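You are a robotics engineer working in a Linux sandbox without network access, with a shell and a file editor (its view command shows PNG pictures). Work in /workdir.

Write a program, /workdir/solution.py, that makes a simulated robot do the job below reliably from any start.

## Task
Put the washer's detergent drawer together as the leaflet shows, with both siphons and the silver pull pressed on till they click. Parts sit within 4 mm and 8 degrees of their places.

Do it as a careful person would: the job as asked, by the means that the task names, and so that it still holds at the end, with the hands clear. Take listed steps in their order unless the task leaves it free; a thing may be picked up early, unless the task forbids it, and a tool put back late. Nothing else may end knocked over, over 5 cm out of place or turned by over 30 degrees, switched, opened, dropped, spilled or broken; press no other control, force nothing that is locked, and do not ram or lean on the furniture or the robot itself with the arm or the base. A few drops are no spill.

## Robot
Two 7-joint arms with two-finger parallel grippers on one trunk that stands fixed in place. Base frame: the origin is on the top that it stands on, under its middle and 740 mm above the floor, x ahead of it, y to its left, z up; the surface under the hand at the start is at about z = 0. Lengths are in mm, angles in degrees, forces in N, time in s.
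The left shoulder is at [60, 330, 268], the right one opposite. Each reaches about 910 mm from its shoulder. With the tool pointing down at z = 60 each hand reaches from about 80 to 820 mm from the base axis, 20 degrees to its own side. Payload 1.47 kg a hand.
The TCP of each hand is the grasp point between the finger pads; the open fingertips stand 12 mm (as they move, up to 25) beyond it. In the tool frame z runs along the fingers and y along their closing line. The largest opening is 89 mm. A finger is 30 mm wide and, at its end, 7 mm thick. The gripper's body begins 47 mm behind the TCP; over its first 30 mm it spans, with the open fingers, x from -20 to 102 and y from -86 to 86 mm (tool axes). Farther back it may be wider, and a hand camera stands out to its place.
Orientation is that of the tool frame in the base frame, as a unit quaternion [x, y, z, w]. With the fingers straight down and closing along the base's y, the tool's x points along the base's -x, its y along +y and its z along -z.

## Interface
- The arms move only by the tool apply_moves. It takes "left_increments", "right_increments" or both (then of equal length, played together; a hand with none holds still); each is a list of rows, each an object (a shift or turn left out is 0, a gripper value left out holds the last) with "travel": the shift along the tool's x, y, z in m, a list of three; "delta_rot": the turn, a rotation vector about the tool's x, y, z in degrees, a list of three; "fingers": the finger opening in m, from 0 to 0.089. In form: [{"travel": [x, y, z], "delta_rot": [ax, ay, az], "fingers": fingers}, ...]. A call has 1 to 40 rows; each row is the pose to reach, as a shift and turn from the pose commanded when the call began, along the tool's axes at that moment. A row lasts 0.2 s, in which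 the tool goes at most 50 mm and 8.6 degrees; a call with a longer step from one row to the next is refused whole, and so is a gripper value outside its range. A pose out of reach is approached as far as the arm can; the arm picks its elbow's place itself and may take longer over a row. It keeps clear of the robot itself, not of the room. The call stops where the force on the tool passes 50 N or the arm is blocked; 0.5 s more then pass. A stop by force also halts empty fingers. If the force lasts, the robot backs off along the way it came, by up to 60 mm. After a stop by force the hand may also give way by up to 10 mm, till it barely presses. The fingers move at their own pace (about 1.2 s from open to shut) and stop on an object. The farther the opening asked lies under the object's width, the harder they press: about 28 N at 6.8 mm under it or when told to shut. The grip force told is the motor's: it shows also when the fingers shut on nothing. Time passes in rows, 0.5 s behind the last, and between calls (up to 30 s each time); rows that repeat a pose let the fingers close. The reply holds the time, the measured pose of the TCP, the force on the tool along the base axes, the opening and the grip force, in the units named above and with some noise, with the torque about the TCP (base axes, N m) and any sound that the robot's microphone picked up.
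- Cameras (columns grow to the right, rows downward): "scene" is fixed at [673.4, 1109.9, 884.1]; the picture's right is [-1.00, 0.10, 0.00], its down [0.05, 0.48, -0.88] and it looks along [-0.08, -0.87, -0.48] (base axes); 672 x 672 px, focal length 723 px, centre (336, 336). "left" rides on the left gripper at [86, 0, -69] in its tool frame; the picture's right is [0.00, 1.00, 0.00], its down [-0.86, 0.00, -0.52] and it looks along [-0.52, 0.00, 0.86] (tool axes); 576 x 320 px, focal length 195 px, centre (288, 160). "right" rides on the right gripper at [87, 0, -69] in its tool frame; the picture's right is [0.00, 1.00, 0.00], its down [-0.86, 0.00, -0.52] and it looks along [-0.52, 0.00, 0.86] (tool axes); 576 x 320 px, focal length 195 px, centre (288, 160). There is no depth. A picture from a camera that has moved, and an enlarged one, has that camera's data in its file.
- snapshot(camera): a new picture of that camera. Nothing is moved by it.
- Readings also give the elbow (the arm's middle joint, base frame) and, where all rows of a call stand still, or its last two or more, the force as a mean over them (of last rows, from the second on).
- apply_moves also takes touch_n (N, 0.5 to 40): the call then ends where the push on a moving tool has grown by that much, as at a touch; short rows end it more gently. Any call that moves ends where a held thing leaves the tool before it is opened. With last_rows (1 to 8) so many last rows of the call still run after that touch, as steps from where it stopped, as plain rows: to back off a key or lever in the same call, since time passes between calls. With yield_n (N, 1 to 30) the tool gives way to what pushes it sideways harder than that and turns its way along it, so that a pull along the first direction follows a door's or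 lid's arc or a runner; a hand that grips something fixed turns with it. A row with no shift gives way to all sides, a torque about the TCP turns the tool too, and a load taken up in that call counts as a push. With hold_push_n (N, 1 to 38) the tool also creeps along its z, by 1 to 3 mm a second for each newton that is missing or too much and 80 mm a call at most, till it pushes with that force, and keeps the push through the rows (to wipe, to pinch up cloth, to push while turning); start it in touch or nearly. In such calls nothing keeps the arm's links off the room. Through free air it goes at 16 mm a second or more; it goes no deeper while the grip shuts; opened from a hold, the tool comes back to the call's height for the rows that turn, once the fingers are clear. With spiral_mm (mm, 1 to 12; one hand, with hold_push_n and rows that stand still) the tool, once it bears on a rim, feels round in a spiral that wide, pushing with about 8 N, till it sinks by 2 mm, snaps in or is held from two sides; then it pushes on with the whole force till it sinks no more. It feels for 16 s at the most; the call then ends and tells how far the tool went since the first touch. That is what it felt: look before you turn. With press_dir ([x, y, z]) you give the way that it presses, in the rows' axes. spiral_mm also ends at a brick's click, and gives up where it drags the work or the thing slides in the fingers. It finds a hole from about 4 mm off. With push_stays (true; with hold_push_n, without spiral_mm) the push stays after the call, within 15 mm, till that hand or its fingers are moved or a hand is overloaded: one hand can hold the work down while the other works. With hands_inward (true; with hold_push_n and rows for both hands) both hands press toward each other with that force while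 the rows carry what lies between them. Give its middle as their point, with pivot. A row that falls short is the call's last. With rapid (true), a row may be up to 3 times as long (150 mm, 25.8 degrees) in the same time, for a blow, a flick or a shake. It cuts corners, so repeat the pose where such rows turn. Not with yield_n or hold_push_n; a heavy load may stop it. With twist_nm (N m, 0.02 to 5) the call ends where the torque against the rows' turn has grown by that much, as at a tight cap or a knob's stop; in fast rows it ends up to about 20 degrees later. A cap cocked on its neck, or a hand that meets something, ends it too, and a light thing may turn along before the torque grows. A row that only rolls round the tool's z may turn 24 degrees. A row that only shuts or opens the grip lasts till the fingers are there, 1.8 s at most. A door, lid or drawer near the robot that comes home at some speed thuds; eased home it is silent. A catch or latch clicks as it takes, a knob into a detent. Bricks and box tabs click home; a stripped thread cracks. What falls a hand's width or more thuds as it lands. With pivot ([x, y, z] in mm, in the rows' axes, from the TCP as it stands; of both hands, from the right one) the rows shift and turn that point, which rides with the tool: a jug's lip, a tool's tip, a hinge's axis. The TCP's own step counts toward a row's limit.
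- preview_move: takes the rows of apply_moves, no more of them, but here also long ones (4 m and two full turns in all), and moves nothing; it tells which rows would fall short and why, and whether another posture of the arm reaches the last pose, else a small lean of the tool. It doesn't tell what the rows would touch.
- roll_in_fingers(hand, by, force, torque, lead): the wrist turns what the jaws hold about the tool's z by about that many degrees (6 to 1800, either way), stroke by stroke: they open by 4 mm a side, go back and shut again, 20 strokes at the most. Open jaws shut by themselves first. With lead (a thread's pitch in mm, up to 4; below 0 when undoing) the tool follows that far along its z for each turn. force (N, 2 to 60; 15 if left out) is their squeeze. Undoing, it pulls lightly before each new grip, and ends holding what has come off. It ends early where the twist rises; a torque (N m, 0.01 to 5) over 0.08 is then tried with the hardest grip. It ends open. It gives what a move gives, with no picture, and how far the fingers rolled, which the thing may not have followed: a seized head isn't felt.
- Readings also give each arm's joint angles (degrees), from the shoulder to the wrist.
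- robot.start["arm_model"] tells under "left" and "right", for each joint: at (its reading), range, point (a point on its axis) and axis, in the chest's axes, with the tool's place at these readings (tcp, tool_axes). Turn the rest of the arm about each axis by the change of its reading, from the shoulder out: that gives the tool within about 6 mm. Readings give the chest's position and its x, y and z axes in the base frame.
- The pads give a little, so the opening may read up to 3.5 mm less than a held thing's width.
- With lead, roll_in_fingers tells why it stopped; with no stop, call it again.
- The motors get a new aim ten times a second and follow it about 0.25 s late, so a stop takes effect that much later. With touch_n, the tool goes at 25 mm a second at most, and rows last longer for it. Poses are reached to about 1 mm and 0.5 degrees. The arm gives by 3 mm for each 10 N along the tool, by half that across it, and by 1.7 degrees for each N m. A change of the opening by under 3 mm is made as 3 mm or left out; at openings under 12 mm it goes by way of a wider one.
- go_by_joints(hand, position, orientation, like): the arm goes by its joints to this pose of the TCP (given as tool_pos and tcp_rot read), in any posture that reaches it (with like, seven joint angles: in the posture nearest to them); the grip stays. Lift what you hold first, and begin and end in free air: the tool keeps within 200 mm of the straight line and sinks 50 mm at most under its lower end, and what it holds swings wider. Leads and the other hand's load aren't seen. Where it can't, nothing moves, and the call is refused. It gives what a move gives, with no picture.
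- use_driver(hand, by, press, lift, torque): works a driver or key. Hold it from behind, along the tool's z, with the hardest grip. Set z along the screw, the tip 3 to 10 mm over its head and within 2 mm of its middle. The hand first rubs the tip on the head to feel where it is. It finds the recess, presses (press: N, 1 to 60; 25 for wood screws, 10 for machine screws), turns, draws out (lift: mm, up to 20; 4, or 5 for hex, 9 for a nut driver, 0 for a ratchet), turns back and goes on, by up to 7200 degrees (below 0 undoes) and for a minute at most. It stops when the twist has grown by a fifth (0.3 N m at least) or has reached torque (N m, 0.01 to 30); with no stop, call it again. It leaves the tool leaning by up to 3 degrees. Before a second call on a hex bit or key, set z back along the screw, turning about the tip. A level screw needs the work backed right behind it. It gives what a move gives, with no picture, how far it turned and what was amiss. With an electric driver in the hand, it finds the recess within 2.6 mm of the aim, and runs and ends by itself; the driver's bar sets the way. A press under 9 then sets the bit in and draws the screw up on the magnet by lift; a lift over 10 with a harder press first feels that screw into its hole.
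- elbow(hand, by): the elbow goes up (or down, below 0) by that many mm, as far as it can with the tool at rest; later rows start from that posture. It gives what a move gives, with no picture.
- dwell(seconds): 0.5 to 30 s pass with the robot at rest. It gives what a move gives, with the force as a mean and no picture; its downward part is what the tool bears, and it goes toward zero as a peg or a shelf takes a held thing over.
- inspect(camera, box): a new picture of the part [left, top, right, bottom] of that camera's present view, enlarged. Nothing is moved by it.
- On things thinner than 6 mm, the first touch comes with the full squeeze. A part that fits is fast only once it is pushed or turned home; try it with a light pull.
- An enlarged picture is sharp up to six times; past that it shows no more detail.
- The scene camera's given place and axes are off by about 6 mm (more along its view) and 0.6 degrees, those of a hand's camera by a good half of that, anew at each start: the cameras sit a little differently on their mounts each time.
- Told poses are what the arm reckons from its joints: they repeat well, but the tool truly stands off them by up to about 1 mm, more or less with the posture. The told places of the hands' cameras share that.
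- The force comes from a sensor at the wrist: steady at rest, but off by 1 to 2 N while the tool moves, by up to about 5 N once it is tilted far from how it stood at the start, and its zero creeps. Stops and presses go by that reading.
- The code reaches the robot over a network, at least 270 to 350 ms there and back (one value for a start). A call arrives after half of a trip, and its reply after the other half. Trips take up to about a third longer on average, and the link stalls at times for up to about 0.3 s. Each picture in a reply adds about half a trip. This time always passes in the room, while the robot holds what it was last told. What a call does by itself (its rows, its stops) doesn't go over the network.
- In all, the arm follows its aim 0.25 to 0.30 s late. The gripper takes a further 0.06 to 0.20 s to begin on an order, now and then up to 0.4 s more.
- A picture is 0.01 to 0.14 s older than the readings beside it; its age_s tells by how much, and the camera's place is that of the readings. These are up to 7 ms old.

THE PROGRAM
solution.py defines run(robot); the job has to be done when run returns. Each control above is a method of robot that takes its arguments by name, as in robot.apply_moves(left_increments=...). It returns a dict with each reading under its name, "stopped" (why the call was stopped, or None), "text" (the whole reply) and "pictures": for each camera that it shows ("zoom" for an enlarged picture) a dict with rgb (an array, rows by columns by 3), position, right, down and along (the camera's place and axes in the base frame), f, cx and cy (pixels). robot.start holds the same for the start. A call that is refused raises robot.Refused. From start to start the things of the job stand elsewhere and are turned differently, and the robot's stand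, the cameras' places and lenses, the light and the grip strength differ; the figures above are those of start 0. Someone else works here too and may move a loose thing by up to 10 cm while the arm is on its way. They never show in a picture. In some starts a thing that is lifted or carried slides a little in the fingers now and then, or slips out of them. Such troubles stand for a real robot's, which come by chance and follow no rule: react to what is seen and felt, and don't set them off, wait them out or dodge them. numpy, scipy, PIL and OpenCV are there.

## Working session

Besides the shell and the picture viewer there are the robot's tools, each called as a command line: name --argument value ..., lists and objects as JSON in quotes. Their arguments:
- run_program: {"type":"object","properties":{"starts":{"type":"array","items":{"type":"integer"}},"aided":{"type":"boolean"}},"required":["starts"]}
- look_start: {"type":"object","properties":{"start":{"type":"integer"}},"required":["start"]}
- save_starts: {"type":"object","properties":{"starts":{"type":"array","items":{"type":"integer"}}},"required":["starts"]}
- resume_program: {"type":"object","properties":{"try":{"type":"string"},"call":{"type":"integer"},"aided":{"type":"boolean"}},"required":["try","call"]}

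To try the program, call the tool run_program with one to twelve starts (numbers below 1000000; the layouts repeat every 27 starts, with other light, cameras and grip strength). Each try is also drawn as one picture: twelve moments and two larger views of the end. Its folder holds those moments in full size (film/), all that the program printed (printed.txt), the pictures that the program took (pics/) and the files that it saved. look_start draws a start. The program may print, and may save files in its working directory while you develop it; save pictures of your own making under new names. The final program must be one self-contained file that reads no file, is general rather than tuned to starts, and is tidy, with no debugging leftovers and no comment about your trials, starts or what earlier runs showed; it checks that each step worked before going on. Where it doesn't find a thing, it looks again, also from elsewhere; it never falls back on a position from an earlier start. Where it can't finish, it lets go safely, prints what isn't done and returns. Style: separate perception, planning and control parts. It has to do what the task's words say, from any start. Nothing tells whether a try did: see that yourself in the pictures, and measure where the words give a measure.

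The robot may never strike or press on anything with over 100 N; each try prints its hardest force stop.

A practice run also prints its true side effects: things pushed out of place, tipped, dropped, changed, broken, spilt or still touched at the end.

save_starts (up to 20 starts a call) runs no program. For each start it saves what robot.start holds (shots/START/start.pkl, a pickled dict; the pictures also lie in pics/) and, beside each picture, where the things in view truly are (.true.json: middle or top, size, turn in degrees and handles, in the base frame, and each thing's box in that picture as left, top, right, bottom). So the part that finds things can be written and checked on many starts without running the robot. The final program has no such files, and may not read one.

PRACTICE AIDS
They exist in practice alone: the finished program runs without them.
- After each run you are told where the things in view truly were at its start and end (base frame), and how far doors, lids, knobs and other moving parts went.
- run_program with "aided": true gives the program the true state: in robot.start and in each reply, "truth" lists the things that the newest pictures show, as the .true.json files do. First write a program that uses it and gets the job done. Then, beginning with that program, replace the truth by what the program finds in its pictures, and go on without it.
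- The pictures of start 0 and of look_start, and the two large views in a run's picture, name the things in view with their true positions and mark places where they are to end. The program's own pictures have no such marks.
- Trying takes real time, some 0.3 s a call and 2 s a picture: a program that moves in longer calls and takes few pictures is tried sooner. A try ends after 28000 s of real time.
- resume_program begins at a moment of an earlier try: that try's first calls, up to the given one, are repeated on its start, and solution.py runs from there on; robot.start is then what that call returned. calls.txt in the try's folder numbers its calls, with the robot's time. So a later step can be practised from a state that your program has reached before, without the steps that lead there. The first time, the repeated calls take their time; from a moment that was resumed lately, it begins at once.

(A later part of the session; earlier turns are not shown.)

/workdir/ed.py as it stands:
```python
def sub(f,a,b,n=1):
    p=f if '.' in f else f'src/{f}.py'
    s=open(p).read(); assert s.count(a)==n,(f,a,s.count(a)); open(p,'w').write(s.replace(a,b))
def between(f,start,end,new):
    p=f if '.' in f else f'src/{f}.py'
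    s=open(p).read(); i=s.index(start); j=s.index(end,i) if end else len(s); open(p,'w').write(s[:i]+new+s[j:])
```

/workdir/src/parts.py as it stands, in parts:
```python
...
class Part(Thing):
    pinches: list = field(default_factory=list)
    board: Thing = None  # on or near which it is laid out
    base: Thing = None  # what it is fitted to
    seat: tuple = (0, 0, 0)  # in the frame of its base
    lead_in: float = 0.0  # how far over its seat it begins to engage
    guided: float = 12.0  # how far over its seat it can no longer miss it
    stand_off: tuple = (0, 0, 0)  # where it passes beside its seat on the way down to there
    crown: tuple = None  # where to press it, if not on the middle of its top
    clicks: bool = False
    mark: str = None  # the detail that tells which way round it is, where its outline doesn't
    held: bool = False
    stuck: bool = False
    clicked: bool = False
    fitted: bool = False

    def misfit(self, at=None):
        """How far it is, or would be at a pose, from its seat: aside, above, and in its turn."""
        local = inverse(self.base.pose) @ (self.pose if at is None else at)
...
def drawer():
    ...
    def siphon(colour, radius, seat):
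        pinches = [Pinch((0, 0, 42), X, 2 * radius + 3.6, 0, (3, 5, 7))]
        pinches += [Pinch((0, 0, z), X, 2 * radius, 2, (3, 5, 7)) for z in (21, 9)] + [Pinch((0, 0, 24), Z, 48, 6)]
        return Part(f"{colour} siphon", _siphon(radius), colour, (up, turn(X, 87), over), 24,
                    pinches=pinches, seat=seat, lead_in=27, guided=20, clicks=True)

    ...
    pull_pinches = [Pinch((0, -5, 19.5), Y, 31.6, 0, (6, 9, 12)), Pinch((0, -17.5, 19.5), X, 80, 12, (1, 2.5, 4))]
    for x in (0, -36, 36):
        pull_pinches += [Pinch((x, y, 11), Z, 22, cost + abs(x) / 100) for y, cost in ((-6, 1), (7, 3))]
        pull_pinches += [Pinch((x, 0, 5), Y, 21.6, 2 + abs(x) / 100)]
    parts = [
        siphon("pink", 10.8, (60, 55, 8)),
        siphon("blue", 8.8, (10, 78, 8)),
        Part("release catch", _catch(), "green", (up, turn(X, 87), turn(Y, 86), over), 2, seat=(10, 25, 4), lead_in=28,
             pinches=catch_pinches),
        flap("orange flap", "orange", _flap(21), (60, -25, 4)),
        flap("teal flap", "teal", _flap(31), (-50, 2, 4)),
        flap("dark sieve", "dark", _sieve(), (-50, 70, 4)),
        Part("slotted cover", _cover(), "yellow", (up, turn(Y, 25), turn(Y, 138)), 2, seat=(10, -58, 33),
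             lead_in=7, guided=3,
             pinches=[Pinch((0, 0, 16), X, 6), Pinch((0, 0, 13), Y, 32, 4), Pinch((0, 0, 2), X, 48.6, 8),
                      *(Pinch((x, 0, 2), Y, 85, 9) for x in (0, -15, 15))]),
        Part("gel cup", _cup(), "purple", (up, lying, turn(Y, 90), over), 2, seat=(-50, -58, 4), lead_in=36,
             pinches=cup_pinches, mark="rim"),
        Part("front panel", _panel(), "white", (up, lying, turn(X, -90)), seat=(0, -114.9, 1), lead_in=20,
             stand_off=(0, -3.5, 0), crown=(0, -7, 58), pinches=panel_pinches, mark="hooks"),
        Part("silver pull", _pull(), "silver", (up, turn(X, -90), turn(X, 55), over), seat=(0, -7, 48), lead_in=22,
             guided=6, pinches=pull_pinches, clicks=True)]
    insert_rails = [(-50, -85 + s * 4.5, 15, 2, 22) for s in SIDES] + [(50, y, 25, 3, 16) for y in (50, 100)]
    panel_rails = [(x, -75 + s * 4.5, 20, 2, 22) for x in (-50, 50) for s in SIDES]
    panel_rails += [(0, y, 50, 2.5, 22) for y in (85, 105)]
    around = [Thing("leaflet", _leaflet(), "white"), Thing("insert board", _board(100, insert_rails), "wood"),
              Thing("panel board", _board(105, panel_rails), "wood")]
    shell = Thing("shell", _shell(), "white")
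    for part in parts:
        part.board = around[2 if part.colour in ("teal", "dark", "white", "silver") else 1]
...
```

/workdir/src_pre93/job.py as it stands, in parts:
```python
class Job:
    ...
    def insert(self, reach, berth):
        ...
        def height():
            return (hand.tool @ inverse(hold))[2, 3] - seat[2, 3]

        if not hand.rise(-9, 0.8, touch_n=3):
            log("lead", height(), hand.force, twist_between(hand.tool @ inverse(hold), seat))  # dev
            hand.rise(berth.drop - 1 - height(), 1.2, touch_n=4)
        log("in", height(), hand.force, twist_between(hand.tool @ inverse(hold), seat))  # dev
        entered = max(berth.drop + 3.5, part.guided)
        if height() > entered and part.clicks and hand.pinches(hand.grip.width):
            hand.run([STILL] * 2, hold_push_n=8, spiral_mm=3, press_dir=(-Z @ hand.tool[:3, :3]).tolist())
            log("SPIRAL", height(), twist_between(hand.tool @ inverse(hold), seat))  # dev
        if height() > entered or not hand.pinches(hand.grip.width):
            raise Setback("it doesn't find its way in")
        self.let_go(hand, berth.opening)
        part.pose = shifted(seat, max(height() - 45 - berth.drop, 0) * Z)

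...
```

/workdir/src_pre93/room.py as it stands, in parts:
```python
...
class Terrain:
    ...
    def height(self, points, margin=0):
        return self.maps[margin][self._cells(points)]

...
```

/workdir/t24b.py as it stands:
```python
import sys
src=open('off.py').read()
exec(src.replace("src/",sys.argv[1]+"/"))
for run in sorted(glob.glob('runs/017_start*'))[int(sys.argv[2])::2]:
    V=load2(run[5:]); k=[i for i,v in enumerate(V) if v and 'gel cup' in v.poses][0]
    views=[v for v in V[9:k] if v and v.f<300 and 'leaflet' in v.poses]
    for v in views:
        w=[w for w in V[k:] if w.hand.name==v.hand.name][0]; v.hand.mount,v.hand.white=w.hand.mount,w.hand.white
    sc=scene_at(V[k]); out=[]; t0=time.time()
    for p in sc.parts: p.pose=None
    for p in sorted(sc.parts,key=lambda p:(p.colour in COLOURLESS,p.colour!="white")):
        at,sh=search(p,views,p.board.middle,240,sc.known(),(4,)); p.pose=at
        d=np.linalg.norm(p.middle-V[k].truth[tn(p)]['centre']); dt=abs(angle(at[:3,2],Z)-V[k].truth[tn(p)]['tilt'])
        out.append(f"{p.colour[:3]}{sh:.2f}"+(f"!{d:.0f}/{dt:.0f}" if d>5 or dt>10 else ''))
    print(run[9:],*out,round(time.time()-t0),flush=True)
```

View /workdir/pics/m.png

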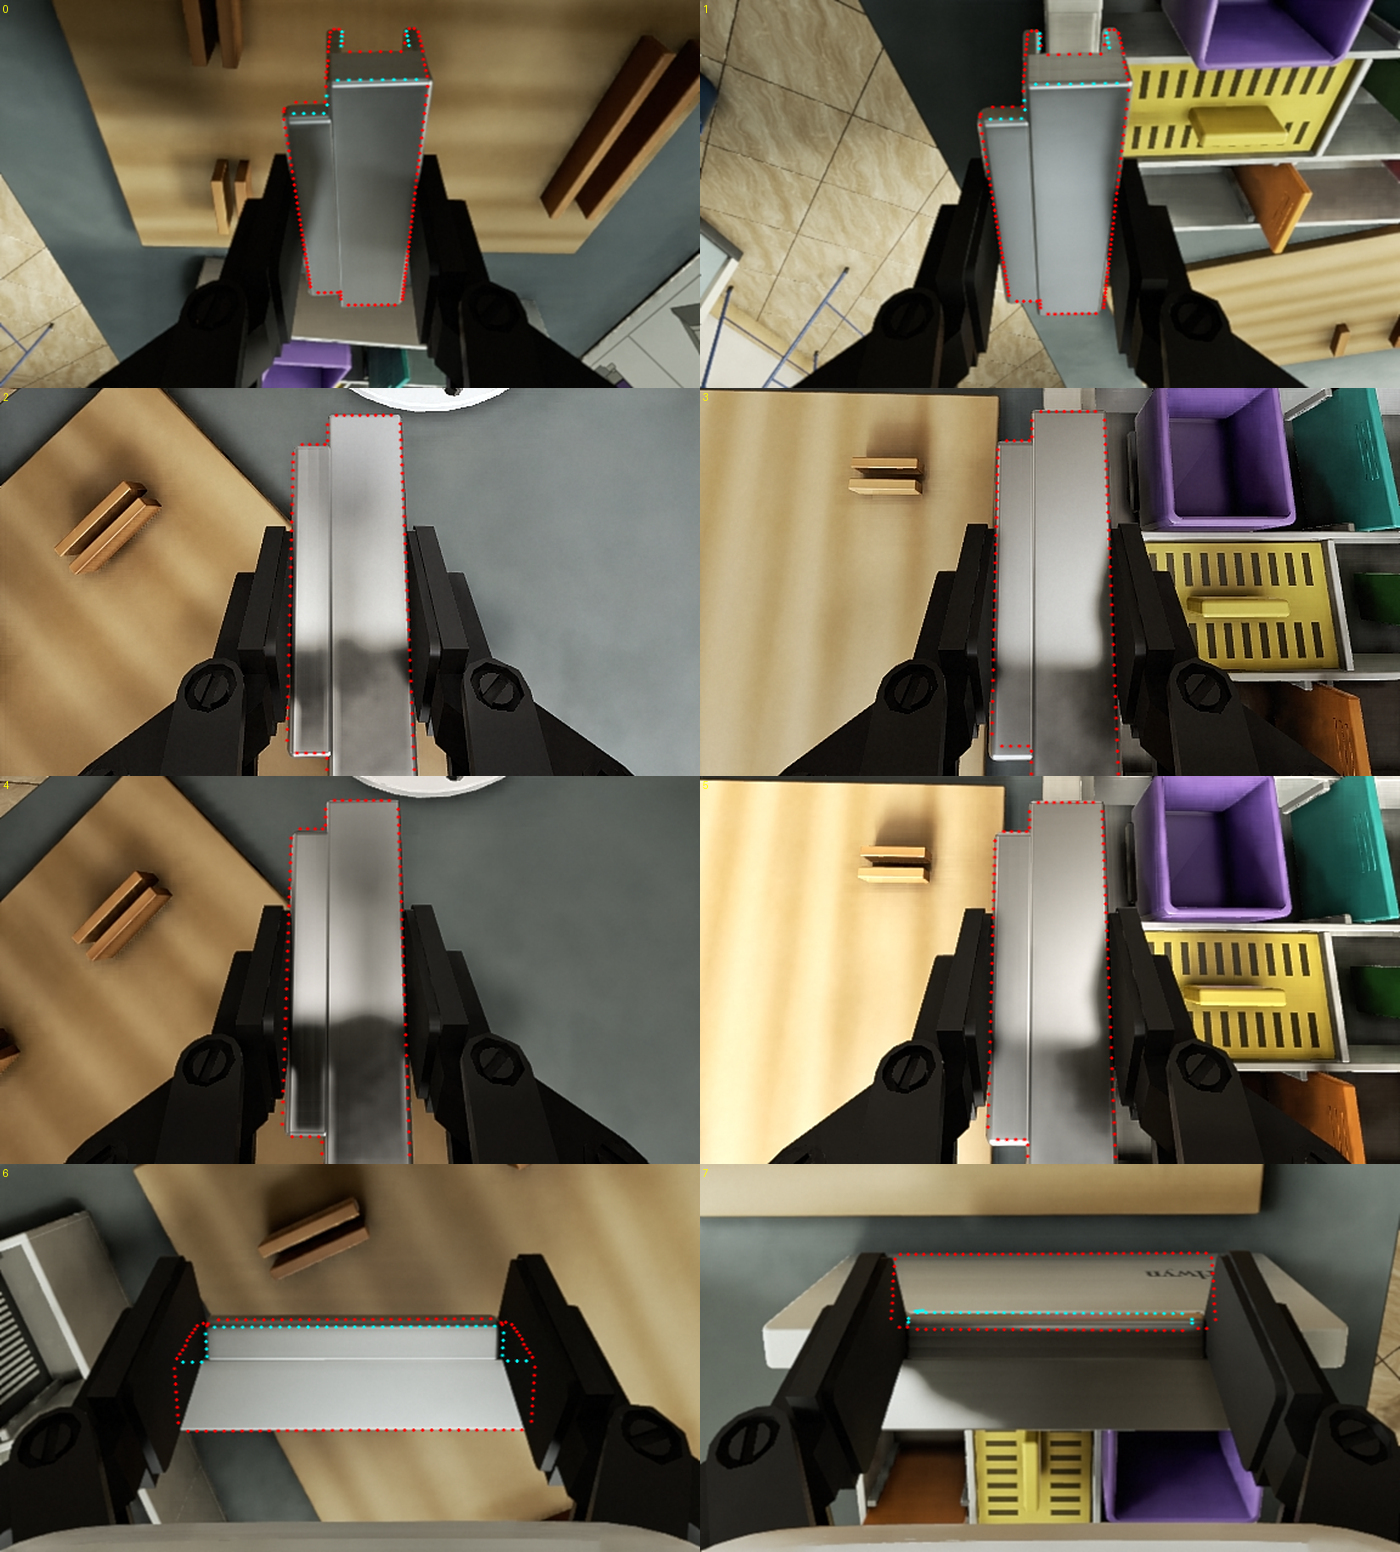

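```bash
cd /workdir && cat > e94.py <<'E'
exec(open('ed.py').read())
sub('parts','''    clicks: bool = False
''','''    caps: bool = False  # it goes over a post or an edge, which it can feel for
    clicks: bool = False
''')
sub('parts','lead_in=27, guided=20, clicks=True)','lead_in=27, guided=20, caps=True, clicks=True)')
sub('parts','''             pinches=catch_pinches),''','''             pinches=catch_pinches, caps=True),''')
sub('parts','pinches=pull_pinches, clicks=True)]','pinches=pull_pinches, caps=True, clicks=True)]')
sub('job','if height() > entered and part.clicks and','if height() > entered and part.caps and')
E
python e94.py; export OMP_NUM_THREADS=1 OPENBLAS_NUM_THREADS=1; cat runs/03[0-8]*/printed.txt runs/029*/printed.txt | sed 's/^\[[0-9]*\] //' | cut -c1-90 | sed 's/row [0-9]*/row N/; s/(\(left\|right\) hand).*//' | sort | uniq -c | sort -rn | head -40; (timeout 560 python t24b.py src 0 > o0.txt 2>&1 &  timeout 560 python t24b.py src 1 > o1.txt 2>&1; wait); tail -n 22 o0.txt o1.txt | cut -c1-200
```

```text
     30 The drawer is put together.
      6 The front panel: the front panel isn't to be seen.
      6 The dark sieve: the dark sieve isn't to be seen.
      6 The blue siphon: the blue siphon isn't to be seen.
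      6 The blue siphon: it can't be taken hold of.
      4 The release catch: it doesn't find its way in.
      4 The blue siphon: there is no place for it.
      3 Stopped: dev stop.
      2 The slotted cover: the swing was stopped 
      2 The pink siphon: it is no longer there.
      2 The pink siphon: dev set down.
      2 The front panel: it doesn't find its way in.
      2 The blue siphon: the swing was stopped 
      2 The blue siphon: dev set down.
      2 Stopped: the blue siphon won't go in.
      2 Not fitted: dark sieve, slotted cover, gel cup, front panel, silver pull.
      2 Not fitted: blue siphon, release catch, orange flap, teal flap, dark sieve, slotted cover,
      1 The teal flap: dev set down.
      1 The slotted cover: the lift was stopped in row N 
      1 The slotted cover: it doesn't find its way in.
      1 The slotted cover: dev set down.
      1 The silver pull: the swing was stopped 
      1 The silver pull: the arm finds no way there.
      1 The silver pull: dev set down.
      1 The release catch: the swing was stopped 
      1 The release catch: the approach was stopped in row N 
      1 The release catch: dev set down.
      1 The pink siphon: the swing was stopped 
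      1 The pink siphon: it has swung round in the fingers.
      1 The orange flap: the swing was stopped 
      1 The orange flap: the lift was stopped in row N 
      1 The orange flap: dev set down.
      1 The gel cup: dev set down.
      1 The front panel: the swing was stopped 
      1 The front panel: the lift was stopped in row N 
      1 The front panel: dev set down.
      1 The dark sieve: the swing was stopped 
      1 The dark sieve: the lift was stopped in row N 
      1 The dark sieve: the approach was stopped in row N 
      1 The dark sieve: it can't be taken hold of.
==> o0.txt <==
start0 pin0.56 blu0.56 gre0.66 ora0.66 tea0.57 yel0.57 pur0.66 whi0.58 dar0.57 sil0.54 56
start17 pin0.66 blu0.42 gre0.70 ora0.63 tea0.62 yel0.66 pur0.65 whi0.62 dar0.53 sil0.61 47
start20 pin0.56 blu0.58 gre0.63 ora0.57 tea0.61 yel0.42 pur0.61 whi0.68 dar0.61 sil0.62 44
start6 pin0.57 blu0.57 gre0.54 ora0.56 tea0.50 yel0.54 pur0.53 whi0.59 dar0.49 sil0.41!2/11 48

==> o1.txt <==
start13 pin0.52 blu0.57 gre0.62 ora0.58 tea0.58 yel0.67 pur0.61 whi0.61 dar0.52 sil0.65 48
start2 pin0.61 blu0.72 gre0.72 ora0.69 tea0.68 yel0.56!7/117 pur0.69 whi0.65 dar0.54 sil0.52 52
start25 pin0.67 blu0.58 gre0.73 ora0.61 tea0.67 yel0.56 pur0.64 whi0.64 dar0.54 sil0.57 45
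start9 pin0.54 blu0.57 gre0.61 ora0.61 tea0.68 yel0.43!16/2 pur0.57 whi0.56 dar0.56 sil0.62 50
```

```bash
cd /workdir && export OMP_NUM_THREADS=1 OPENBLAS_NUM_THREADS=1; head -30 t58b.py | cut -c1-220; (timeout 570 python t58b.py '' 38 > o0.txt 2>&1 &  (timeout 280 python t24b.py src_ctx12b 1;timeout 280 python t24b.py src_ctx12b 0) > o1.txt 2>&1; wait); wc -l o0.txt; grep -v ' OK\| ok' o0.txt | tail -n 30 | cut -c1-200; cat o1.txt
```

```text
import os
exec(open("off.py").read().replace("src/",os.environ.get("SRC","src")+"/"))
def build(c):
    V=[]
    for z in c['views']:
        h=FH(z['hand']); h.tool,h.width,h.mount,h.white=z['tool'],z['width'],z['mount'],z['white']; z['rgb']=cv2.imdecode(z['png'],1); v=View(z,h); v.poses=z['poses']; V.append(v)
    sc=scene_at(V[-1]); p=next(p for p in sc.parts if p.name==c['name']); p.tried=[np.eye(4)]
    return V,sc,p
if __name__=='__main__':
  cases=[c for c in pickle.load(open('sets/fallen.pkl','rb')) if sys.argv[1] in c['name'] and str(c['rad']) in sys.argv[2].split(',')]
  for c in cases[int(sys.argv[3])::2] if len(sys.argv)>3 else cases:
    V,sc,p=build(c); tm=apply(c['true'],p.shape.middle); rad=c['rad']; centre=p.middle if rad<200 else [t.middle for t in (*sc.boards,sc.shell)]
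    if rad<200 and np.linalg.norm((tm-p.middle)[:2])>rad: continue
    t0=time.time(); at,sh=search(p,V,centre,rad,sc.known(p),(4,40) if rad<200 else (4,),[p.pose]); t1=time.time()-t0
    pr=Probe(p,V,sc.known(p)); tt=fit(p.shape,c['true'],V,LOOSE,(1,0.7,0.5),sc.known(p)); s,n=support(p.shape,tt,V,sc.known(p))
    err=np.linalg.norm(apply(at,p.shape.middle)-tm); blur=float(np.clip(p.shape.radius/7,4,14))
    print(c['run'],c['name'],rad,c['ids'][0],'OK ' if err<6 else 'BAD',f"share {sh:.2f} rank {DEBUG[0][0]:.2f} tilt {angle(at[:3,2],Z):.0f} probe {pr.scores(at[None],1.5)[0]:.2f}/{pr.scores(at[None],blur)[0]:.2f} | true 
117 o0.txt
start13 pin0.52 blu0.58 gre0.60 ora0.58 tea0.58 yel0.67 pur0.61 whi0.61 dar0.52 sil0.65 45
start2 pin0.61 blu0.73 gre0.70 ora0.69 tea0.68 yel0.57!7/117 pur0.69 whi0.65 dar0.54 sil0.52 53
start25 pin0.68 blu0.57 gre0.70 ora0.61 tea0.67 yel0.45!7/11 pur0.64 whi0.64 dar0.54 sil0.57 42
start9 pin0.53 blu0.58 gre0.60 ora0.59 tea0.68 yel0.44!8/6 pur0.57 whi0.56 dar0.56 sil0.64 48
start0 pin0.56 blu0.56 gre0.63 ora0.66 tea0.60 yel0.59 pur0.66 whi0.56 dar0.56 sil0.53 55
start17 pin0.66 blu0.42 gre0.67 ora0.63 tea0.62 yel0.66 pur0.65 whi0.62 dar0.53 sil0.61 45
start20 pin0.55 blu0.59 gre0.63 ora0.57 tea0.60 yel0.40!5/9 pur0.61 whi0.68 dar0.61 sil0.63 43
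start6 pin0.57 blu0.57 gre0.55 ora0.55 tea0.50 yel0.53 pur0.54 whi0.59 dar0.49 sil0.41!2/11 46
```

```bash
cd /workdir && grep -c OK o0.txt; cp -r src src_ctx13a && python build.py dev
```

```text
117
2665 lines
```

run_program --starts '[2000,2003,2006,2009,2012,2015,2018,2021,2024,2026]' --aided true

```text
start 2000: the program ran to its end; ended at 1141 s after 558 calls; force stops 0; side effects: none; picture: runs/042_start2000/film.png
truly, at the start (base frame, mm): detergent drawer shell middle [547.0, 29.0, 20.0], turned 109.0 degrees; teal flap middle [605.0, -170.0, 35.0], turned 90.0 degrees; dark sieve middle [605.0, -270.0, 35.0], turned 90.0 degrees; orange flap middle [615.0, 245.0, 35.0], turned 90.0 degrees; gel cup middle [445.0, 245.0, 32.0], turned 90.0 degrees; slotted cover middle [415.0, 353.0, 24.0], turned -43.0 degrees; release catch middle [699.0, 355.0, 7.0], turned -77.0 degrees; drawer front panel middle [530.0, -221.0, 43.0], turned 91.0 degrees; blue siphon middle [537.0, 279.0, 18.0], turned -112.0 degrees; pink siphon middle [519.0, 212.0, 19.0], turned -169.0 degrees; silver drawer pull middle [676.0, -265.0, 16.0], turned -95.0 degrees; detergent drawer leaflet middle [218.0, 25.0, 133.0], turned 92.0 degrees; insert board middle [530.0, 295.0, 11.0], turned 90.0 degrees; panel board middle [530.0, -220.0, 11.0], turned 90.0 degrees
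truly, at the end (base frame, mm): detergent drawer shell middle [547.0, 30.0, 20.0], turned 109.0 degrees; teal flap middle [563.0, -18.0, 31.0], turned 109.0 degrees; dark sieve middle [498.0, -40.0, 31.0], turned 109.0 degrees; orange flap middle [551.0, 95.0, 31.0], turned 109.0 degrees; gel cup middle [618.0, 3.0, 28.0], turned -71.0 degrees; slotted cover middle [599.0, 59.0, 44.0], turned -71.0 degrees; release catch middle [520.0, 32.0, 28.0], turned -71.0 degrees; drawer front panel middle [659.0, 70.0, 36.0], turned 109.0 degrees; blue siphon middle [470.0, 14.0, 32.0], turned 74.0 degrees; pink siphon middle [476.0, 69.0, 32.0], turned 48.0 degrees; silver drawer pull middle [669.0, 74.0, 60.0], turned 109.0 degrees; insert board middle [530.0, 295.0, 11.0], turned 90.0 degrees
[558] The drawer is put together.
[558] TRUE worst 3.4 mm silver pull, 2 deg; off: [] real 1834s

start 2003: the program ran to its end; ended at 977 s after 510 calls; force stops 0; side effects: none; picture: runs/042_start2003/film.png
truly, at the start (base frame, mm): detergent drawer shell middle [559.0, -57.0, 20.0], turned -85.0 degrees; teal flap middle [606.0, -248.0, 35.0], turned 93.0 degrees; dark sieve middle [612.0, -348.0, 35.0], turned 93.0 degrees; orange flap middle [615.0, 145.0, 35.0], turned 90.0 degrees; gel cup middle [445.0, 145.0, 32.0], turned 90.0 degrees; slotted cover middle [575.0, 216.0, 19.0], turned -91.0 degrees; release catch middle [572.0, 120.0, 32.0], turned -93.0 degrees; drawer front panel middle [435.0, -308.0, 43.0], turned 93.0 degrees; blue siphon middle [662.0, 204.0, 16.0], turned -79.0 degrees; pink siphon middle [691.0, 166.0, 12.0], turned 9.0 degrees; silver drawer pull middle [510.0, -281.0, 19.0], turned -22.0 degrees; panel board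 middle [534.0, -303.0, 11.0], turned 93.0 degrees; detergent drawer leaflet middle [210.0, -3.0, 133.0], turned 84.0 degrees
truly, at the end (base frame, mm): detergent drawer shell middle [563.0, -56.0, 20.0], turned -85.0 degrees; teal flap middle [560.0, -6.0, 31.0], turned 95.0 degrees; dark sieve middle [628.0, 0.0, 31.0], turned 95.0 degrees; orange flap middle [543.0, -118.0, 31.0], turned 95.0 degrees; gel cup middle [500.0, -11.0, 28.0], turned 95.0 degrees; slotted cover middle [506.0, -72.0, 44.0], turned -85.0 degrees; release catch middle [589.0, -64.0, 28.0], turned -85.0 degrees; drawer front panel middle [444.0, -66.0, 36.0], turned -85.0 degrees; blue siphon middle [641.0, -59.0, 32.0], turned 70.0 degrees; pink siphon middle [623.0, -111.0, 32.0], turned -1.0 degrees; silver drawer pull middle [435.0, -67.0, 60.0], turned -85.0 degrees; panel board middle [534.0, -303.0, 11.0], turned 93.0 degrees
[510] The drawer is put together.
[510] TRUE worst 1.6 mm silver pull, 2 deg; off: [] real 1697s

start 2006: the program ran to its end; ended at 1008 s after 503 calls; force stops 0; side effects: none; picture: runs/042_start2006/film.png
truly, at the start (base frame, mm): detergent drawer shell middle [530.0, 22.0, 20.0], turned 91.0 degrees; teal flap middle [602.0, -166.0, 35.0], turned 89.0 degrees; dark sieve middle [600.0, -266.0, 35.0], turned 89.0 degrees; orange flap middle [615.0, 245.0, 35.0], turned 90.0 degrees; gel cup middle [445.0, 245.0, 32.0], turned 90.0 degrees; slotted cover middle [677.0, 195.0, 16.0], turned 6.0 degrees; release catch middle [696.0, 309.0, 7.0], turned -60.0 degrees; drawer front panel middle [456.0, -229.0, 43.0], turned -94.0 degrees; blue siphon middle [620.0, 350.0, 18.0], turned -1.0 degrees; pink siphon middle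 [528.0, 318.0, 20.0], turned -155.0 degrees; silver drawer pull middle [545.0, -314.0, 19.0], turned 115.0 degrees; detergent drawer leaflet middle [199.0, 35.0, 133.0], turned 92.0 degrees; panel board middle [526.0, -214.0, 11.0], turned 89.0 degrees
truly, at the end (base frame, mm): detergent drawer shell middle [531.0, 22.0, 20.0], turned 91.0 degrees; teal flap middle [530.0, -29.0, 31.0], turned 91.0 degrees; dark sieve middle [463.0, -30.0, 31.0], turned 91.0 degrees; orange flap middle [555.0, 82.0, 31.0], turned 91.0 degrees; gel cup middle [590.0, -26.0, 28.0], turned 91.0 degrees; slotted cover middle [588.0, 32.0, 44.0], turned -89.0 degrees; release catch middle [505.0, 31.0, 28.0], turned -89.0 degrees; drawer front panel middle [650.0, 24.0, 36.0], turned 91.0 degrees; blue siphon middle [453.0, 30.0, 32.0], turned 45.0 degrees; pink siphon middle [475.0, 80.0, 32.0], turned 85.0 degrees; silver drawer pull middle [659.0, 24.0, 60.0], turned 91.0 degrees; insert board middle [530.0, 295.0, 11.0], turned 90.0 degrees
[503] The drawer is put together.
[503] TRUE worst 1.4 mm dark sieve, 1 deg; off: [] real 1712s

start 2009: the program ran to its end; ended at 1041 s after 568 calls; force stops 0; side effects: none; picture: runs/042_start2009/film.png
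truly, at the start (base frame, mm): detergent drawer shell middle [519.0, -75.0, 20.0], turned 88.0 degrees; teal flap middle [621.0, -268.0, 35.0], turned 94.0 degrees; dark sieve middle [627.0, -368.0, 35.0], turned 94.0 degrees; orange flap middle [615.0, 145.0, 35.0], turned 90.0 degrees; gel cup middle [514.0, 116.0, 32.0], turned 0.0 degrees; slotted cover middle [473.0, 240.0, 27.0], turned -84.0 degrees; release catch middle [560.0, 201.0, 32.0], turned -11.0 degrees; drawer front panel middle [450.0, -329.0, 43.0], turned 94.0 degrees; blue siphon middle [498.0, 174.0, 18.0], turned 41.0 degrees; pink siphon middle [450.0, 171.0, 20.0], turned -52.0 degrees; silver drawer pull middle [521.0, -241.0, 19.0], turned 114.0 degrees; insert board middle [530.0, 195.0, 11.0], turned 90.0 degrees; panel board middle [549.0, -323.0, 11.0], turned 94.0 degrees; detergent drawer leaflet middle [219.0, 23.0, 133.0], turned 82.0 degrees
truly, at the end (base frame, mm): detergent drawer shell middle [521.0, -76.0, 20.0], turned 88.0 degrees; teal flap middle [517.0, -126.0, 31.0], turned -92.0 degrees; dark sieve middle [449.0, -123.0, 31.0], turned 88.0 degrees; orange flap middle [548.0, -17.0, 31.0], turned 89.0 degrees; gel cup middle [578.0, -129.0, 28.0], turned 88.0 degrees; slotted cover middle [580.0, -68.0, 44.0], turned 88.0 degrees; release catch middle [497.0, -65.0, 28.0], turned 88.0 degrees; drawer front panel middle [640.0, -81.0, 36.0], turned 88.0 degrees; blue siphon middle [443.0, -63.0, 32.0], turned -154.0 degrees; pink siphon middle [468.0, -14.0, 32.0], turned 51.0 degrees; silver drawer pull middle [650.0, -81.0, 60.0], turned 88.0 degrees; panel board middle [548.0, -323.0, 11.0], turned 94.0 degrees
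[260] The teal flap: the swing was stopped (right hand): the held thing left the tool; the commanded pose is now the measured one.
[385] The slotted cover: the lift was stopped in row 2 (left hand): the held thing left the tool; the commanded pose is now the measured one.
[568] The drawer is put together.
[568] TRUE worst 2.3 mm silver pull, 2 deg; off: [] real 1757s

start 2012: the program ran to its end; ended at 1111 s after 576 calls; force stops 0; side effects: none; picture: runs/042_start2012/film.png
truly, at the start (base frame, mm): detergent drawer shell middle [537.0, 95.0, 20.0], turned 89.0 degrees; teal flap middle [620.0, -118.0, 35.0], turned 93.0 degrees; dark sieve middle [626.0, -218.0, 35.0], turned 93.0 degrees; orange flap middle [615.0, 295.0, 35.0], turned 90.0 degrees; gel cup middle [445.0, 295.0, 32.0], turned 90.0 degrees; slotted cover middle [415.0, 388.0, 24.0], turned -118.0 degrees; release catch middle [502.0, 302.0, 32.0], turned 139.0 degrees; drawer front panel middle [563.0, -114.0, 43.0], turned -70.0 degrees; blue siphon middle [650.0, 234.0, 15.0], turned -97.0 degrees; pink siphon middle [561.0, 269.0, 20.0], turned -56.0 degrees; silver drawer pull middle [565.0, -267.0, 19.0], turned 44.0 degrees; panel board middle [548.0, -172.0, 11.0], turned 93.0 degrees; detergent drawer leaflet middle [230.0, 2.0, 133.0], turned 73.0 degrees; insert board middle [530.0, 345.0, 11.0], turned 90.0 degrees
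truly, at the end (base frame, mm): detergent drawer shell middle [538.0, 93.0, 20.0], turned 89.0 degrees; teal flap middle [535.0, 43.0, 31.0], turned 88.0 degrees; dark sieve middle [468.0, 44.0, 31.0], turned -91.0 degrees; orange flap middle [565.0, 153.0, 31.0], turned 88.0 degrees; gel cup middle [595.0, 40.0, 28.0], turned 88.0 degrees; slotted cover middle [597.0, 101.0, 44.0], turned 89.0 degrees; release catch middle [513.0, 104.0, 28.0], turned 89.0 degrees; drawer front panel middle [658.0, 89.0, 36.0], turned 89.0 degrees; blue siphon middle [461.0, 105.0, 32.0], turned 67.0 degrees; pink siphon middle [485.0, 154.0, 32.0], turned -99.0 degrees; silver drawer pull middle [667.0, 89.0, 60.0], turned 89.0 degrees; insert board middle [530.0, 345.0, 11.0], turned 90.0 degrees
[316] The dark sieve: the lift was stopped in row 6 (right hand): the held thing left the tool; the commanded pose is now the measured one.
[576] The drawer is put together.
[576] TRUE worst 2.8 mm silver pull, 2 deg; off: [] real 1826s

start 2015: the program ran to its end; ended at 1109 s after 553 calls; force stops 0; side effects: none; picture: runs/042_start2015/film.png
truly, at the start (base frame, mm): detergent drawer shell middle [512.0, 27.0, 20.0], turned 94.0 degrees; teal flap middle [555.0, -170.0, 35.0], turned 90.0 degrees; dark sieve middle [555.0, -270.0, 35.0], turned 90.0 degrees; orange flap middle [566.0, 241.0, 35.0], turned 90.0 degrees; gel cup middle [455.0, 216.0, 32.0], turned 62.0 degrees; slotted cover middle [491.0, 319.0, 19.0], turned -4.0 degrees; release catch middle [541.0, 314.0, 32.0], turned -77.0 degrees; drawer front panel middle [423.0, -261.0, 43.0], turned 88.0 degrees; blue siphon middle [597.0, 266.0, 18.0], turned 73.0 degrees; pink siphon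 middle [612.0, 354.0, 18.0], turned -89.0 degrees; silver drawer pull middle [637.0, -227.0, 10.0], turned 72.0 degrees; panel board middle [480.0, -220.0, 11.0], turned 90.0 degrees; detergent drawer leaflet middle [173.0, -46.0, 133.0], turned 92.0 degrees; insert board middle [481.0, 291.0, 11.0], turned 90.0 degrees
truly, at the end (base frame, mm): detergent drawer shell middle [514.0, 29.0, 20.0], turned 94.0 degrees; teal flap middle [515.0, -20.0, 31.0], turned 95.0 degrees; dark sieve middle [448.0, -26.0, 31.0], turned 95.0 degrees; orange flap middle [534.0, 91.0, 31.0], turned 94.0 degrees; gel cup middle [576.0, -15.0, 28.0], turned -86.0 degrees; slotted cover middle [570.0, 43.0, 44.0], turned -86.0 degrees; release catch middle [488.0, 37.0, 28.0], turned 95.0 degrees; drawer front panel middle [633.0, 38.0, 36.0], turned 94.0 degrees; blue siphon middle [435.0, 33.0, 32.0], turned 18.0 degrees; pink siphon middle [455.0, 85.0, 32.0], turned 36.0 degrees; silver drawer pull middle [642.0, 39.0, 60.0], turned 94.0 degrees; panel board middle [480.0, -220.0, 11.0], turned 90.0 degrees; insert board middle [481.0, 291.0, 11.0], turned 90.0 degrees; detergent drawer leaflet middle [173.0, -46.0, 133.0], turned 92.0 degrees
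[195] The release catch: the lift was stopped in row 6 (left hand): the held thing left the tool; the commanded pose is now the measured one.
[553] The drawer is put together.
[553] TRUE worst 1.9 mm gel cup, 2 deg; off: [] real 1789s

start 2018: the program ran to its end; ended at 1204 s after 602 calls; force stops 0; side effects: none; picture: runs/042_start2018/film.png
truly, at the start (base frame, mm): detergent drawer shell middle [536.0, -267.0, 20.0], turned 92.0 degrees; teal flap middle [338.0, -315.0, 35.0], turned 6.0 degrees; dark sieve middle [239.0, -326.0, 35.0], turned 6.0 degrees; orange flap middle [738.0, -305.0, 35.0], turned 1.0 degrees; gel cup middle [734.0, -135.0, 32.0], turned 1.0 degrees; slotted cover middle [828.0, -127.0, 26.0], turned 108.0 degrees; release catch middle [698.0, -338.0, 32.0], turned -107.0 degrees; drawer front panel middle [269.0, -148.0, 43.0], turned 6.0 degrees; blue siphon middle [797.0, -187.0, 18.0], turned -152.0 degrees; pink siphon middle [728.0, -265.0, 20.0], turned 43.0 degrees; silver drawer pull middle [165.0, -248.0, 18.0], turned 52.0 degrees; detergent drawer leaflet middle [495.0, 102.0, 133.0], turned -19.0 degrees; insert board middle [786.0, -218.0, 11.0], turned 1.0 degrees; panel board middle [280.0, -246.0, 11.0], turned 6.0 degrees
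truly, at the end (base frame, mm): detergent drawer shell middle [538.0, -264.0, 20.0], turned 91.0 degrees; teal flap middle [537.0, -315.0, 31.0], turned -89.0 degrees; dark sieve middle [469.0, -316.0, 31.0], turned 92.0 degrees; orange flap middle [562.0, -203.0, 31.0], turned 91.0 degrees; gel cup middle [597.0, -314.0, 28.0], turned 91.0 degrees; slotted cover middle [596.0, -254.0, 44.0], turned 91.0 degrees; release catch middle [512.0, -255.0, 28.0], turned 92.0 degrees; drawer front panel middle [657.0, -261.0, 36.0], turned 91.0 degrees; blue siphon middle [459.0, -256.0, 32.0], turned 35.0 degrees; pink siphon middle [481.0, -206.0, 32.0], turned -65.0 degrees; silver drawer pull middle [666.0, -261.0, 60.0], turned 91.0 degrees; panel board middle [280.0, -245.0, 11.0], turned 7.0 degrees
[207] The release catch: the lift was stopped in row 2 (right hand): the held thing left the tool; the commanded pose is now the measured one.
[297] The teal flap: the lift was stopped in row 6 (right hand): the held thing left the tool; the commanded pose is now the measured one.
[314] The teal flap: the lift was stopped in row 6 (right hand): the held thing left the tool; the commanded pose is now the measured one.
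[602] The drawer is put together.
[602] TRUE worst 1.5 mm pink siphon, 2 deg; off: [] real 1910s

start 2021: the program ran to its end; ended at 1004 s after 540 calls; force stops 0; side effects: none; picture: runs/042_start2021/film.png
truly, at the start (base frame, mm): detergent drawer shell middle [515.0, -84.0, 20.0], turned 89.0 degrees; teal flap middle [604.0, -269.0, 35.0], turned 89.0 degrees; dark sieve middle [603.0, -369.0, 35.0], turned 89.0 degrees; orange flap middle [598.0, 130.0, 35.0], turned 89.0 degrees; gel cup middle [428.0, 134.0, 32.0], turned 89.0 degrees; slotted cover middle [441.0, 234.0, 27.0], turned 89.0 degrees; release catch middle [564.0, 192.0, 32.0], turned 70.0 degrees; drawer front panel middle [429.0, -317.0, 43.0], turned 89.0 degrees; blue siphon middle [538.0, 119.0, 18.0], turned -93.0 degrees; pink siphon middle [490.0, 119.0, 20.0], turned 155.0 degrees; silver drawer pull middle [671.0, -335.0, 17.0], turned 142.0 degrees; panel board middle [528.0, -318.0, 11.0], turned 89.0 degrees; insert board middle [515.0, 182.0, 11.0], turned 89.0 degrees; detergent drawer leaflet middle [213.0, -15.0, 133.0], turned 80.0 degrees
truly, at the end (base frame, mm): detergent drawer shell middle [517.0, -87.0, 20.0], turned 89.0 degrees; teal flap middle [514.0, -136.0, 31.0], turned 89.0 degrees; dark sieve middle [446.0, -135.0, 31.0], turned 89.0 degrees; orange flap middle [543.0, -27.0, 31.0], turned 89.0 degrees; gel cup middle [575.0, -137.0, 28.0], turned -91.0 degrees; slotted cover middle [576.0, -78.0, 44.0], turned 89.0 degrees; release catch middle [492.0, -76.0, 28.0], turned 89.0 degrees; drawer front panel middle [636.0, -89.0, 36.0], turned 89.0 degrees; blue siphon middle [439.0, -75.0, 32.0], turned 39.0 degrees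; pink siphon middle [463.0, -26.0, 32.0], turned 71.0 degrees; silver drawer pull middle [645.0, -89.0, 60.0], turned 89.0 degrees; panel board middle [527.0, -318.0, 11.0], turned 89.0 degrees
[246] The teal flap: the lift was stopped in row 2 (right hand): the held thing left the tool; the commanded pose is now the measured one.
[433] The front panel: the lift was stopped in row 6 (right hand): the held thing left the tool; the commanded pose is now the measured one.
[540] The drawer is put together.
[540] TRUE worst 1.3 mm gel cup, 2 deg; off: [] real 1612s

start 2024: the program ran to its end; ended at 1945 s after 947 calls; force stops 0; side effects: none; picture: runs/042_start2024/film.png
truly, at the start (base frame, mm): detergent drawer shell middle [568.0, 41.0, 20.0], turned -75.0 degrees; teal flap middle [615.0, -156.0, 35.0], turned 88.0 degrees; dark sieve middle [612.0, -256.0, 35.0], turned 88.0 degrees; orange flap middle [618.0, 237.0, 35.0], turned 90.0 degrees; gel cup middle [486.0, 228.0, 32.0], turned 23.0 degrees; slotted cover middle [493.0, 344.0, 26.0], turned -134.0 degrees; release catch middle [582.0, 270.0, 32.0], turned 167.0 degrees; drawer front panel middle [476.0, -203.0, 43.0], turned 73.0 degrees; blue siphon middle [670.0, 202.0, 14.0], turned 75.0 degrees; pink siphon middle [652.0, 294.0, 20.0], turned 37.0 degrees; silver drawer pull middle [657.0, -280.0, 19.0], turned 104.0 degrees; insert board middle [533.0, 287.0, 11.0], turned 90.0 degrees; detergent drawer leaflet middle [222.0, -6.0, 133.0], turned 106.0 degrees
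truly, at the end (base frame, mm): detergent drawer shell middle [574.0, 40.0, 20.0], turned -77.0 degrees; teal flap middle [564.0, 89.0, 31.0], turned 103.0 degrees; dark sieve middle [631.0, 106.0, 31.0], turned 103.0 degrees; orange flap middle [564.0, -24.0, 31.0], turned 103.0 degrees; gel cup middle [506.0, 75.0, 28.0], turned -77.0 degrees; slotted cover middle [520.0, 16.0, 44.0], turned 103.0 degrees; release catch middle [601.0, 36.0, 28.0], turned 104.0 degrees; drawer front panel middle [458.0, 13.0, 36.0], turned -77.0 degrees; blue siphon middle [652.0, 48.0, 32.0], turned 106.0 degrees; pink siphon middle [641.0, -6.0, 32.0], turned 92.0 degrees; silver drawer pull middle [449.0, 10.0, 60.0], turned -77.0 degrees
[404] The dark sieve: the dark sieve isn't to be seen.
[501] The dark sieve: the dark sieve isn't to be seen.
[592] The dark sieve: the dark sieve isn't to be seen.
[683] The dark sieve: the dark sieve isn't to be seen.
[947] The drawer is put together.
[947] TRUE worst 2.0 mm silver pull, 2 deg; off: [] real 2687s

start 2026: the program ran to its end; ended at 934 s after 510 calls; force stops 0; side effects: none; picture: runs/042_start2026/film.png
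truly, at the start (base frame, mm): detergent drawer shell middle [542.0, 7.0, 20.0], turned 86.0 degrees; teal flap middle [604.0, -199.0, 35.0], turned 92.0 degrees; dark sieve middle [607.0, -299.0, 35.0], turned 92.0 degrees; orange flap middle [615.0, 195.0, 35.0], turned 90.0 degrees; gel cup middle [481.0, 216.0, 32.0], turned -180.0 degrees; slotted cover middle [455.0, 295.0, 27.0], turned 90.0 degrees; release catch middle [657.0, 159.0, 32.0], turned -53.0 degrees; drawer front panel middle [432.0, -255.0, 43.0], turned 92.0 degrees; blue siphon middle [671.0, 273.0, 14.0], turned -55.0 degrees; pink siphon middle [563.0, 166.0, 20.0], turned -49.0 degrees; silver drawer pull middle [506.0, -195.0, 19.0], turned -147.0 degrees; insert board middle [530.0, 245.0, 11.0], turned 90.0 degrees; detergent drawer leaflet middle [212.0, 45.0, 133.0], turned 85.0 degrees; panel board middle [531.0, -252.0, 11.0], turned 92.0 degrees
truly, at the end (base frame, mm): detergent drawer shell middle [542.0, 6.0, 20.0], turned 86.0 degrees; teal flap middle [537.0, -44.0, 31.0], turned 86.0 degrees; dark sieve middle [469.0, -39.0, 31.0], turned 86.0 degrees; orange flap middle [571.0, 65.0, 31.0], turned 86.0 degrees; gel cup middle [597.0, -49.0, 28.0], turned -94.0 degrees; slotted cover middle [601.0, 11.0, 44.0], turned 86.0 degrees; release catch middle [518.0, 17.0, 28.0], turned -94.0 degrees; drawer front panel middle [661.0, -1.0, 36.0], turned 86.0 degrees; blue siphon middle [465.0, 21.0, 32.0], turned -113.0 degrees; pink siphon middle [491.0, 69.0, 32.0], turned 54.0 degrees; silver drawer pull middle [671.0, -2.0, 60.0], turned 86.0 degrees
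[510] The drawer is put together.
[510] TRUE worst 2.6 mm silver pull, 2 deg; off: [] real 1566s
```

```bash
cd /workdir && python build.py final; awk '/CHECKPOINT dark sieve/,/CHECKPOINT slotted/' runs/042_start2024/log.txt | grep -v 'recheck\|in view\|SHIFT' | cut -c1-190 | head -70; grep "sieve" runs/042_start2024/log.txt | head -8 | cut -c1-190
```

```text
2507 lines
[311 v109 644s] CHECKPOINT dark sieve real 1223s
[318 v112 656s] find dark sieve 38 0.52 [1.96 1.95 1.95 1.90] |T d=[-54.1 -53.8 -1.7] tilt 3/0 dyaw -89.5
[324 v115 666s] find dark sieve 170 0.49 [1.62 1.62 1.61 1.61] |T d=[-56.1 -52.6 -6.2] tilt 6/0 dyaw 89.9
[330 v118 680s] find dark sieve 38 0.46 [1.83 1.81 1.77 1.73] |T d=[-74.9 -49.5 -1.6] tilt 11/0 dyaw -89.7
[353 v127 723s] find dark sieve 280 0.31 [1.28 1.26 1.26 1.25] |T d=[55.2 94. -8.2] tilt 10/0 dyaw 0.1
[361 v130 751s] find dark sieve 38 0.39 [1.40 1.40 1.39 1.39] |T d=[73.9 58.6 -9.4] tilt 12/0 dyaw 0.0
[396 v145 816s] find dark sieve 550 0.35 [1.54 1.47 1.44 1.43] |T d=[ 48.9 519.2 -6.5] tilt 1/0 dyaw 2.7
[404 v148 851s] find dark sieve 38 0.60 [1.80 1.73 1.71 1.69] |T d=[ 63. 556.6 -2.7] tilt 90/0 dyaw -88.2
[404 v148 851s] PRINT The dark sieve: the dark sieve isn't to be seen.
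[413 v151 870s] find dark sieve 38 0.51 [1.72 1.70 1.70 1.69] |T d=[-86.7 -60.2 1.7] tilt 88/0 dyaw -10.5
[422 v154 890s] find dark sieve 170 0.74 [2.08 2.06 2.02 2.02] |T d=[-175.2 -54.7 -2.4] tilt 8/0 dyaw -88.6
[429 v157 906s] find dark sieve 38 0.37 [1.24 1.22 1.22 1.14] |T d=[-132.5 -59. 6. ] tilt 94/0 dyaw -26.8
[451 v166 949s] find dark sieve 280 0.19 [1.07 1.05 1.02 1.01] |T d=[ 50.5 583.4 -10.6] tilt 5/0 dyaw 1.9
[459 v169 978s] find dark sieve 38 0.40 [1.40 1.38 1.33 1.29] |T d=[-73.2 -48.3 -6.3] tilt 18/0 dyaw -86.4
[494 v184 1039s] find dark sieve 550 0.31 [1.52 1.40 1.26 1.26] |T d=[ 51.6 570.9 -8.9] tilt 1/0 dyaw 1.9
[501 v187 1070s] find dark sieve 38 0.45 [1.46 1.45 1.40 1.36] |T d=[ 68.1 548.6 2.1] tilt 67/0 dyaw 46.7
[501 v187 1070s] PRINT The dark sieve: the dark sieve isn't to be seen.
[508 v190 1083s] find dark sieve 38 0.36 [1.25 1.25 1.21 1.21] |T d=[-13.6 -61.5 -0.4] tilt 69/0 dyaw 60.2
[514 v193 1094s] find dark sieve 170 0.47 [1.57 1.57 1.57 1.57] |T d=[-26.7 -53.3 -6.5] tilt 7/0 dyaw -89.4
[520 v196 1104s] find dark sieve 38 0.49 [1.68 1.65 1.64 1.60] |T d=[-23.4 -52.5 -7.3] tilt 11/0 dyaw -89.0
[542 v205 1146s] find dark sieve 280 0.32 [1.32 1.31 1.31 1.31] |T d=[54.3 81.4 -7.1] tilt 11/0 dyaw -0.4
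[550 v208 1174s] find dark sieve 38 0.46 [1.67 1.67 1.67 1.66] |T d=[72.3 56.8 -1.6] tilt 102/0 dyaw -62.1
[586 v223 1245s] find dark sieve 550 0.28 [1.36 1.36 1.36 1.36] |T d=[ 50.2 488.7 -5.3] tilt 6/0 dyaw 1.8
[592 v226 1274s] find dark sieve 38 0.37 [1.55 1.55 1.53 1.53] |T d=[-44.2 -50.9 2.4] tilt 6/0 dyaw -89.1
[592 v226 1274s] PRINT The dark sieve: the dark sieve isn't to be seen.
[598 v229 1284s] find dark sieve 38 0.48 [1.92 1.87 1.80 1.79] |T d=[-60. -53.5 -1.6] tilt 4/0 dyaw -89.3
[604 v232 1295s] find dark sieve 170 0.47 [1.44 1.41 1.28 1.28] |T d=[-101.2 -51.3 -5.1] tilt 90/0 dyaw -3.8
[611 v235 1306s] find dark sieve 38 0.44 [1.58 1.57 1.57 1.57] |T d=[-98.2 -50.1 -6.9] tilt 92/0 dyaw -8.1
[633 v244 1350s] find dark sieve 280 0.30 [1.32 1.29 1.28 1.27] |T d=[ 56.4 117.1 0.8] tilt 2/0 dyaw -0.0
[641 v247 1380s] find dark sieve 38 0.37 [1.36 1.29 1.29 1.26] |T d=[-49.6 -48. -3.5] tilt 22/0 dyaw -85.2
[677 v262 1453s] find dark sieve 550 0.30 [1.51 1.44 1.38 1.35] |T d=[ 51.6 532.8 -8.6] tilt 1/0 dyaw 2.0
[683 v265 1482s] find dark sieve 38 0.36 [1.23 1.21 1.20 1.19] |T d=[-61.9 -60.3 -0.5] tilt 21/0 dyaw 87.2
[683 v265 1482s] PRINT The dark sieve: the dark sieve isn't to be seen.
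[690 v268 1497s] find dark sieve 38 0.49 [1.61 1.60 1.58 1.54] |T d=[-59. -45.5 -2.9] tilt 22/0 dyaw 88.2
[696 v271 1508s] find dark sieve 170 0.59 [1.65 1.61 1.61 1.61] |T d=[-1.8 1. 1.3] tilt 4/0 dyaw 0.5
[702 v274 1519s] find dark sieve 38 0.71 [2.27 2.27 2.27 2.27] |T d=[ 0.2 0.1 -1.8] tilt 1/0 dyaw 0.6
[704 v276 1519s] plan right to seat cost 3.8 grip 0.1 w4 pick tilt 8 camup True open 20 c1.0 | place tilt 8 open 20 drop 0 c2.4
[708 v277 1527s] confirm dark sieve 0.75 [ 0.11 -0.1 -0.02 -0.06 -0.51 0.36] |T d=[ 0.1 0. -1.9] tilt 1/0 dyaw 1.0
[708 v277 1527s] settled 0 [0.07 0.38 0.34]
[709 v277 1531s] down [-0.64 0.41 -0.09 -0.25 -0.29 0.32]
[710 v277 1533s] shut 4.10 [-1.5 0.1 1.1]
[712 v278 1535s] held 0.81 4.10 [-0.31 -1.45 -0.28 0.59 0.12 -0.24] |T d=[-0.5 0.4 -1.5] tilt 1/1 dyaw 0.5
[719 v279 1545s] held 0.61 4.10 [-0.46 -0.68 -0.1 -0.42 0.22 -0.14] |T d=[-0.2 0.2 -1.7] tilt 0/1 dyaw 0.0
[720 v280 1545s] follow shell 0.60 [ 0.43 0.33 -0.17 0.01 -0.01 -0.05] |T d=[ 0.4 -0. -1.1] tilt 0/0 dyaw -0.2
[722 v280 1551s] settled 2 [0.19 0.5 0.5 ]
[723 v281 1551s] held 0.78 4.10 [-0.23 -1.3 -0.26 -0.39 0.43 -0.32] |T d=[-0.5 -0.2 -0.8] tilt 0/2 dyaw 0.6
[724 v282 1551s] follow shell 0.52 [-0.36 -0.24 -0.21 0.01 -0.02 0.02] |T d=[ 0.1 -0.3 -1.3] tilt 0/0 dyaw -0.2
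[726 v282 1556s] settled 2 [0.3 0.12 0.5 ]
[727 v282 1560s] lead 28.85 [-0.9 -0.3 0.5] [ -0.23 -0.56 -28.85 0.32 0.11 0.1 ]
[728 v282 1566s] in 0.56 [-0.4 0.1 1.4] [-0.58 -0.74 -0.56 0.07 0.16 0.11]
[731 v283 1570s] follow shell 0.61 [ 1.17 0.3 -0.24 0.02 -0.02 -0.23] |T d=[ 0.2 0. -1.5] tilt 0/0 dyaw 0.6
[732 v284 1570s] glance dark sieve 0.80 [ 0.08 0.07 -2.08 0.51 -1.24 -0. ] |T d=[-0.1 -1.2 -2.8] tilt 1/0 dyaw 0.6
[732 v284 1570s] CHECK dark sieve True [0.53 -1.23 1.34]
[732 v284 1570s] CHECKPOINT slotted cover real 2261s
[51 v21 127s] find dark sieve 240 0.57 [1.93 1.93 1.93 1.93] |T d=[ 1.1 0.6 -2.5] tilt 2/0 dyaw 1.2
[102 v47 248s] MOVED dark sieve 0.32 112.50 |T d=[ 1.1 0.6 -2.5] tilt 2/0 dyaw 1.2
[102 v47 248s] find dark sieve 130 0.77 [2.07 2.07 2.07 2.05] |T d=[-55.1 -74.6 1.9] tilt 36/0 dyaw -79.7
[153 v61 350s] recheck dark sieve 0.83 167.00 |T d=[-55.1 -74.6 1.9] tilt 36/0 dyaw -79.7
[204 v75 449s] recheck dark sieve 0.83 167.00 |T d=[-55.1 -74.6 1.9] tilt 36/0 dyaw -79.7
[245 v88 521s] recheck dark sieve 0.83 167.00 |T d=[-55.1 -74.6 1.9] tilt 36/0 dyaw -79.7
[281 v101 584s] MOVED dark sieve 0.12 180.00 |T d=[-55.1 -74.6 1.9] tilt 36/0 dyaw -79.7
[281 v101 584s] find dark sieve 130 0.46 [1.26 1.25 1.24 1.23] |T d=[-63.1 -7. -6.3] tilt 113/0 dyaw 65.0
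```

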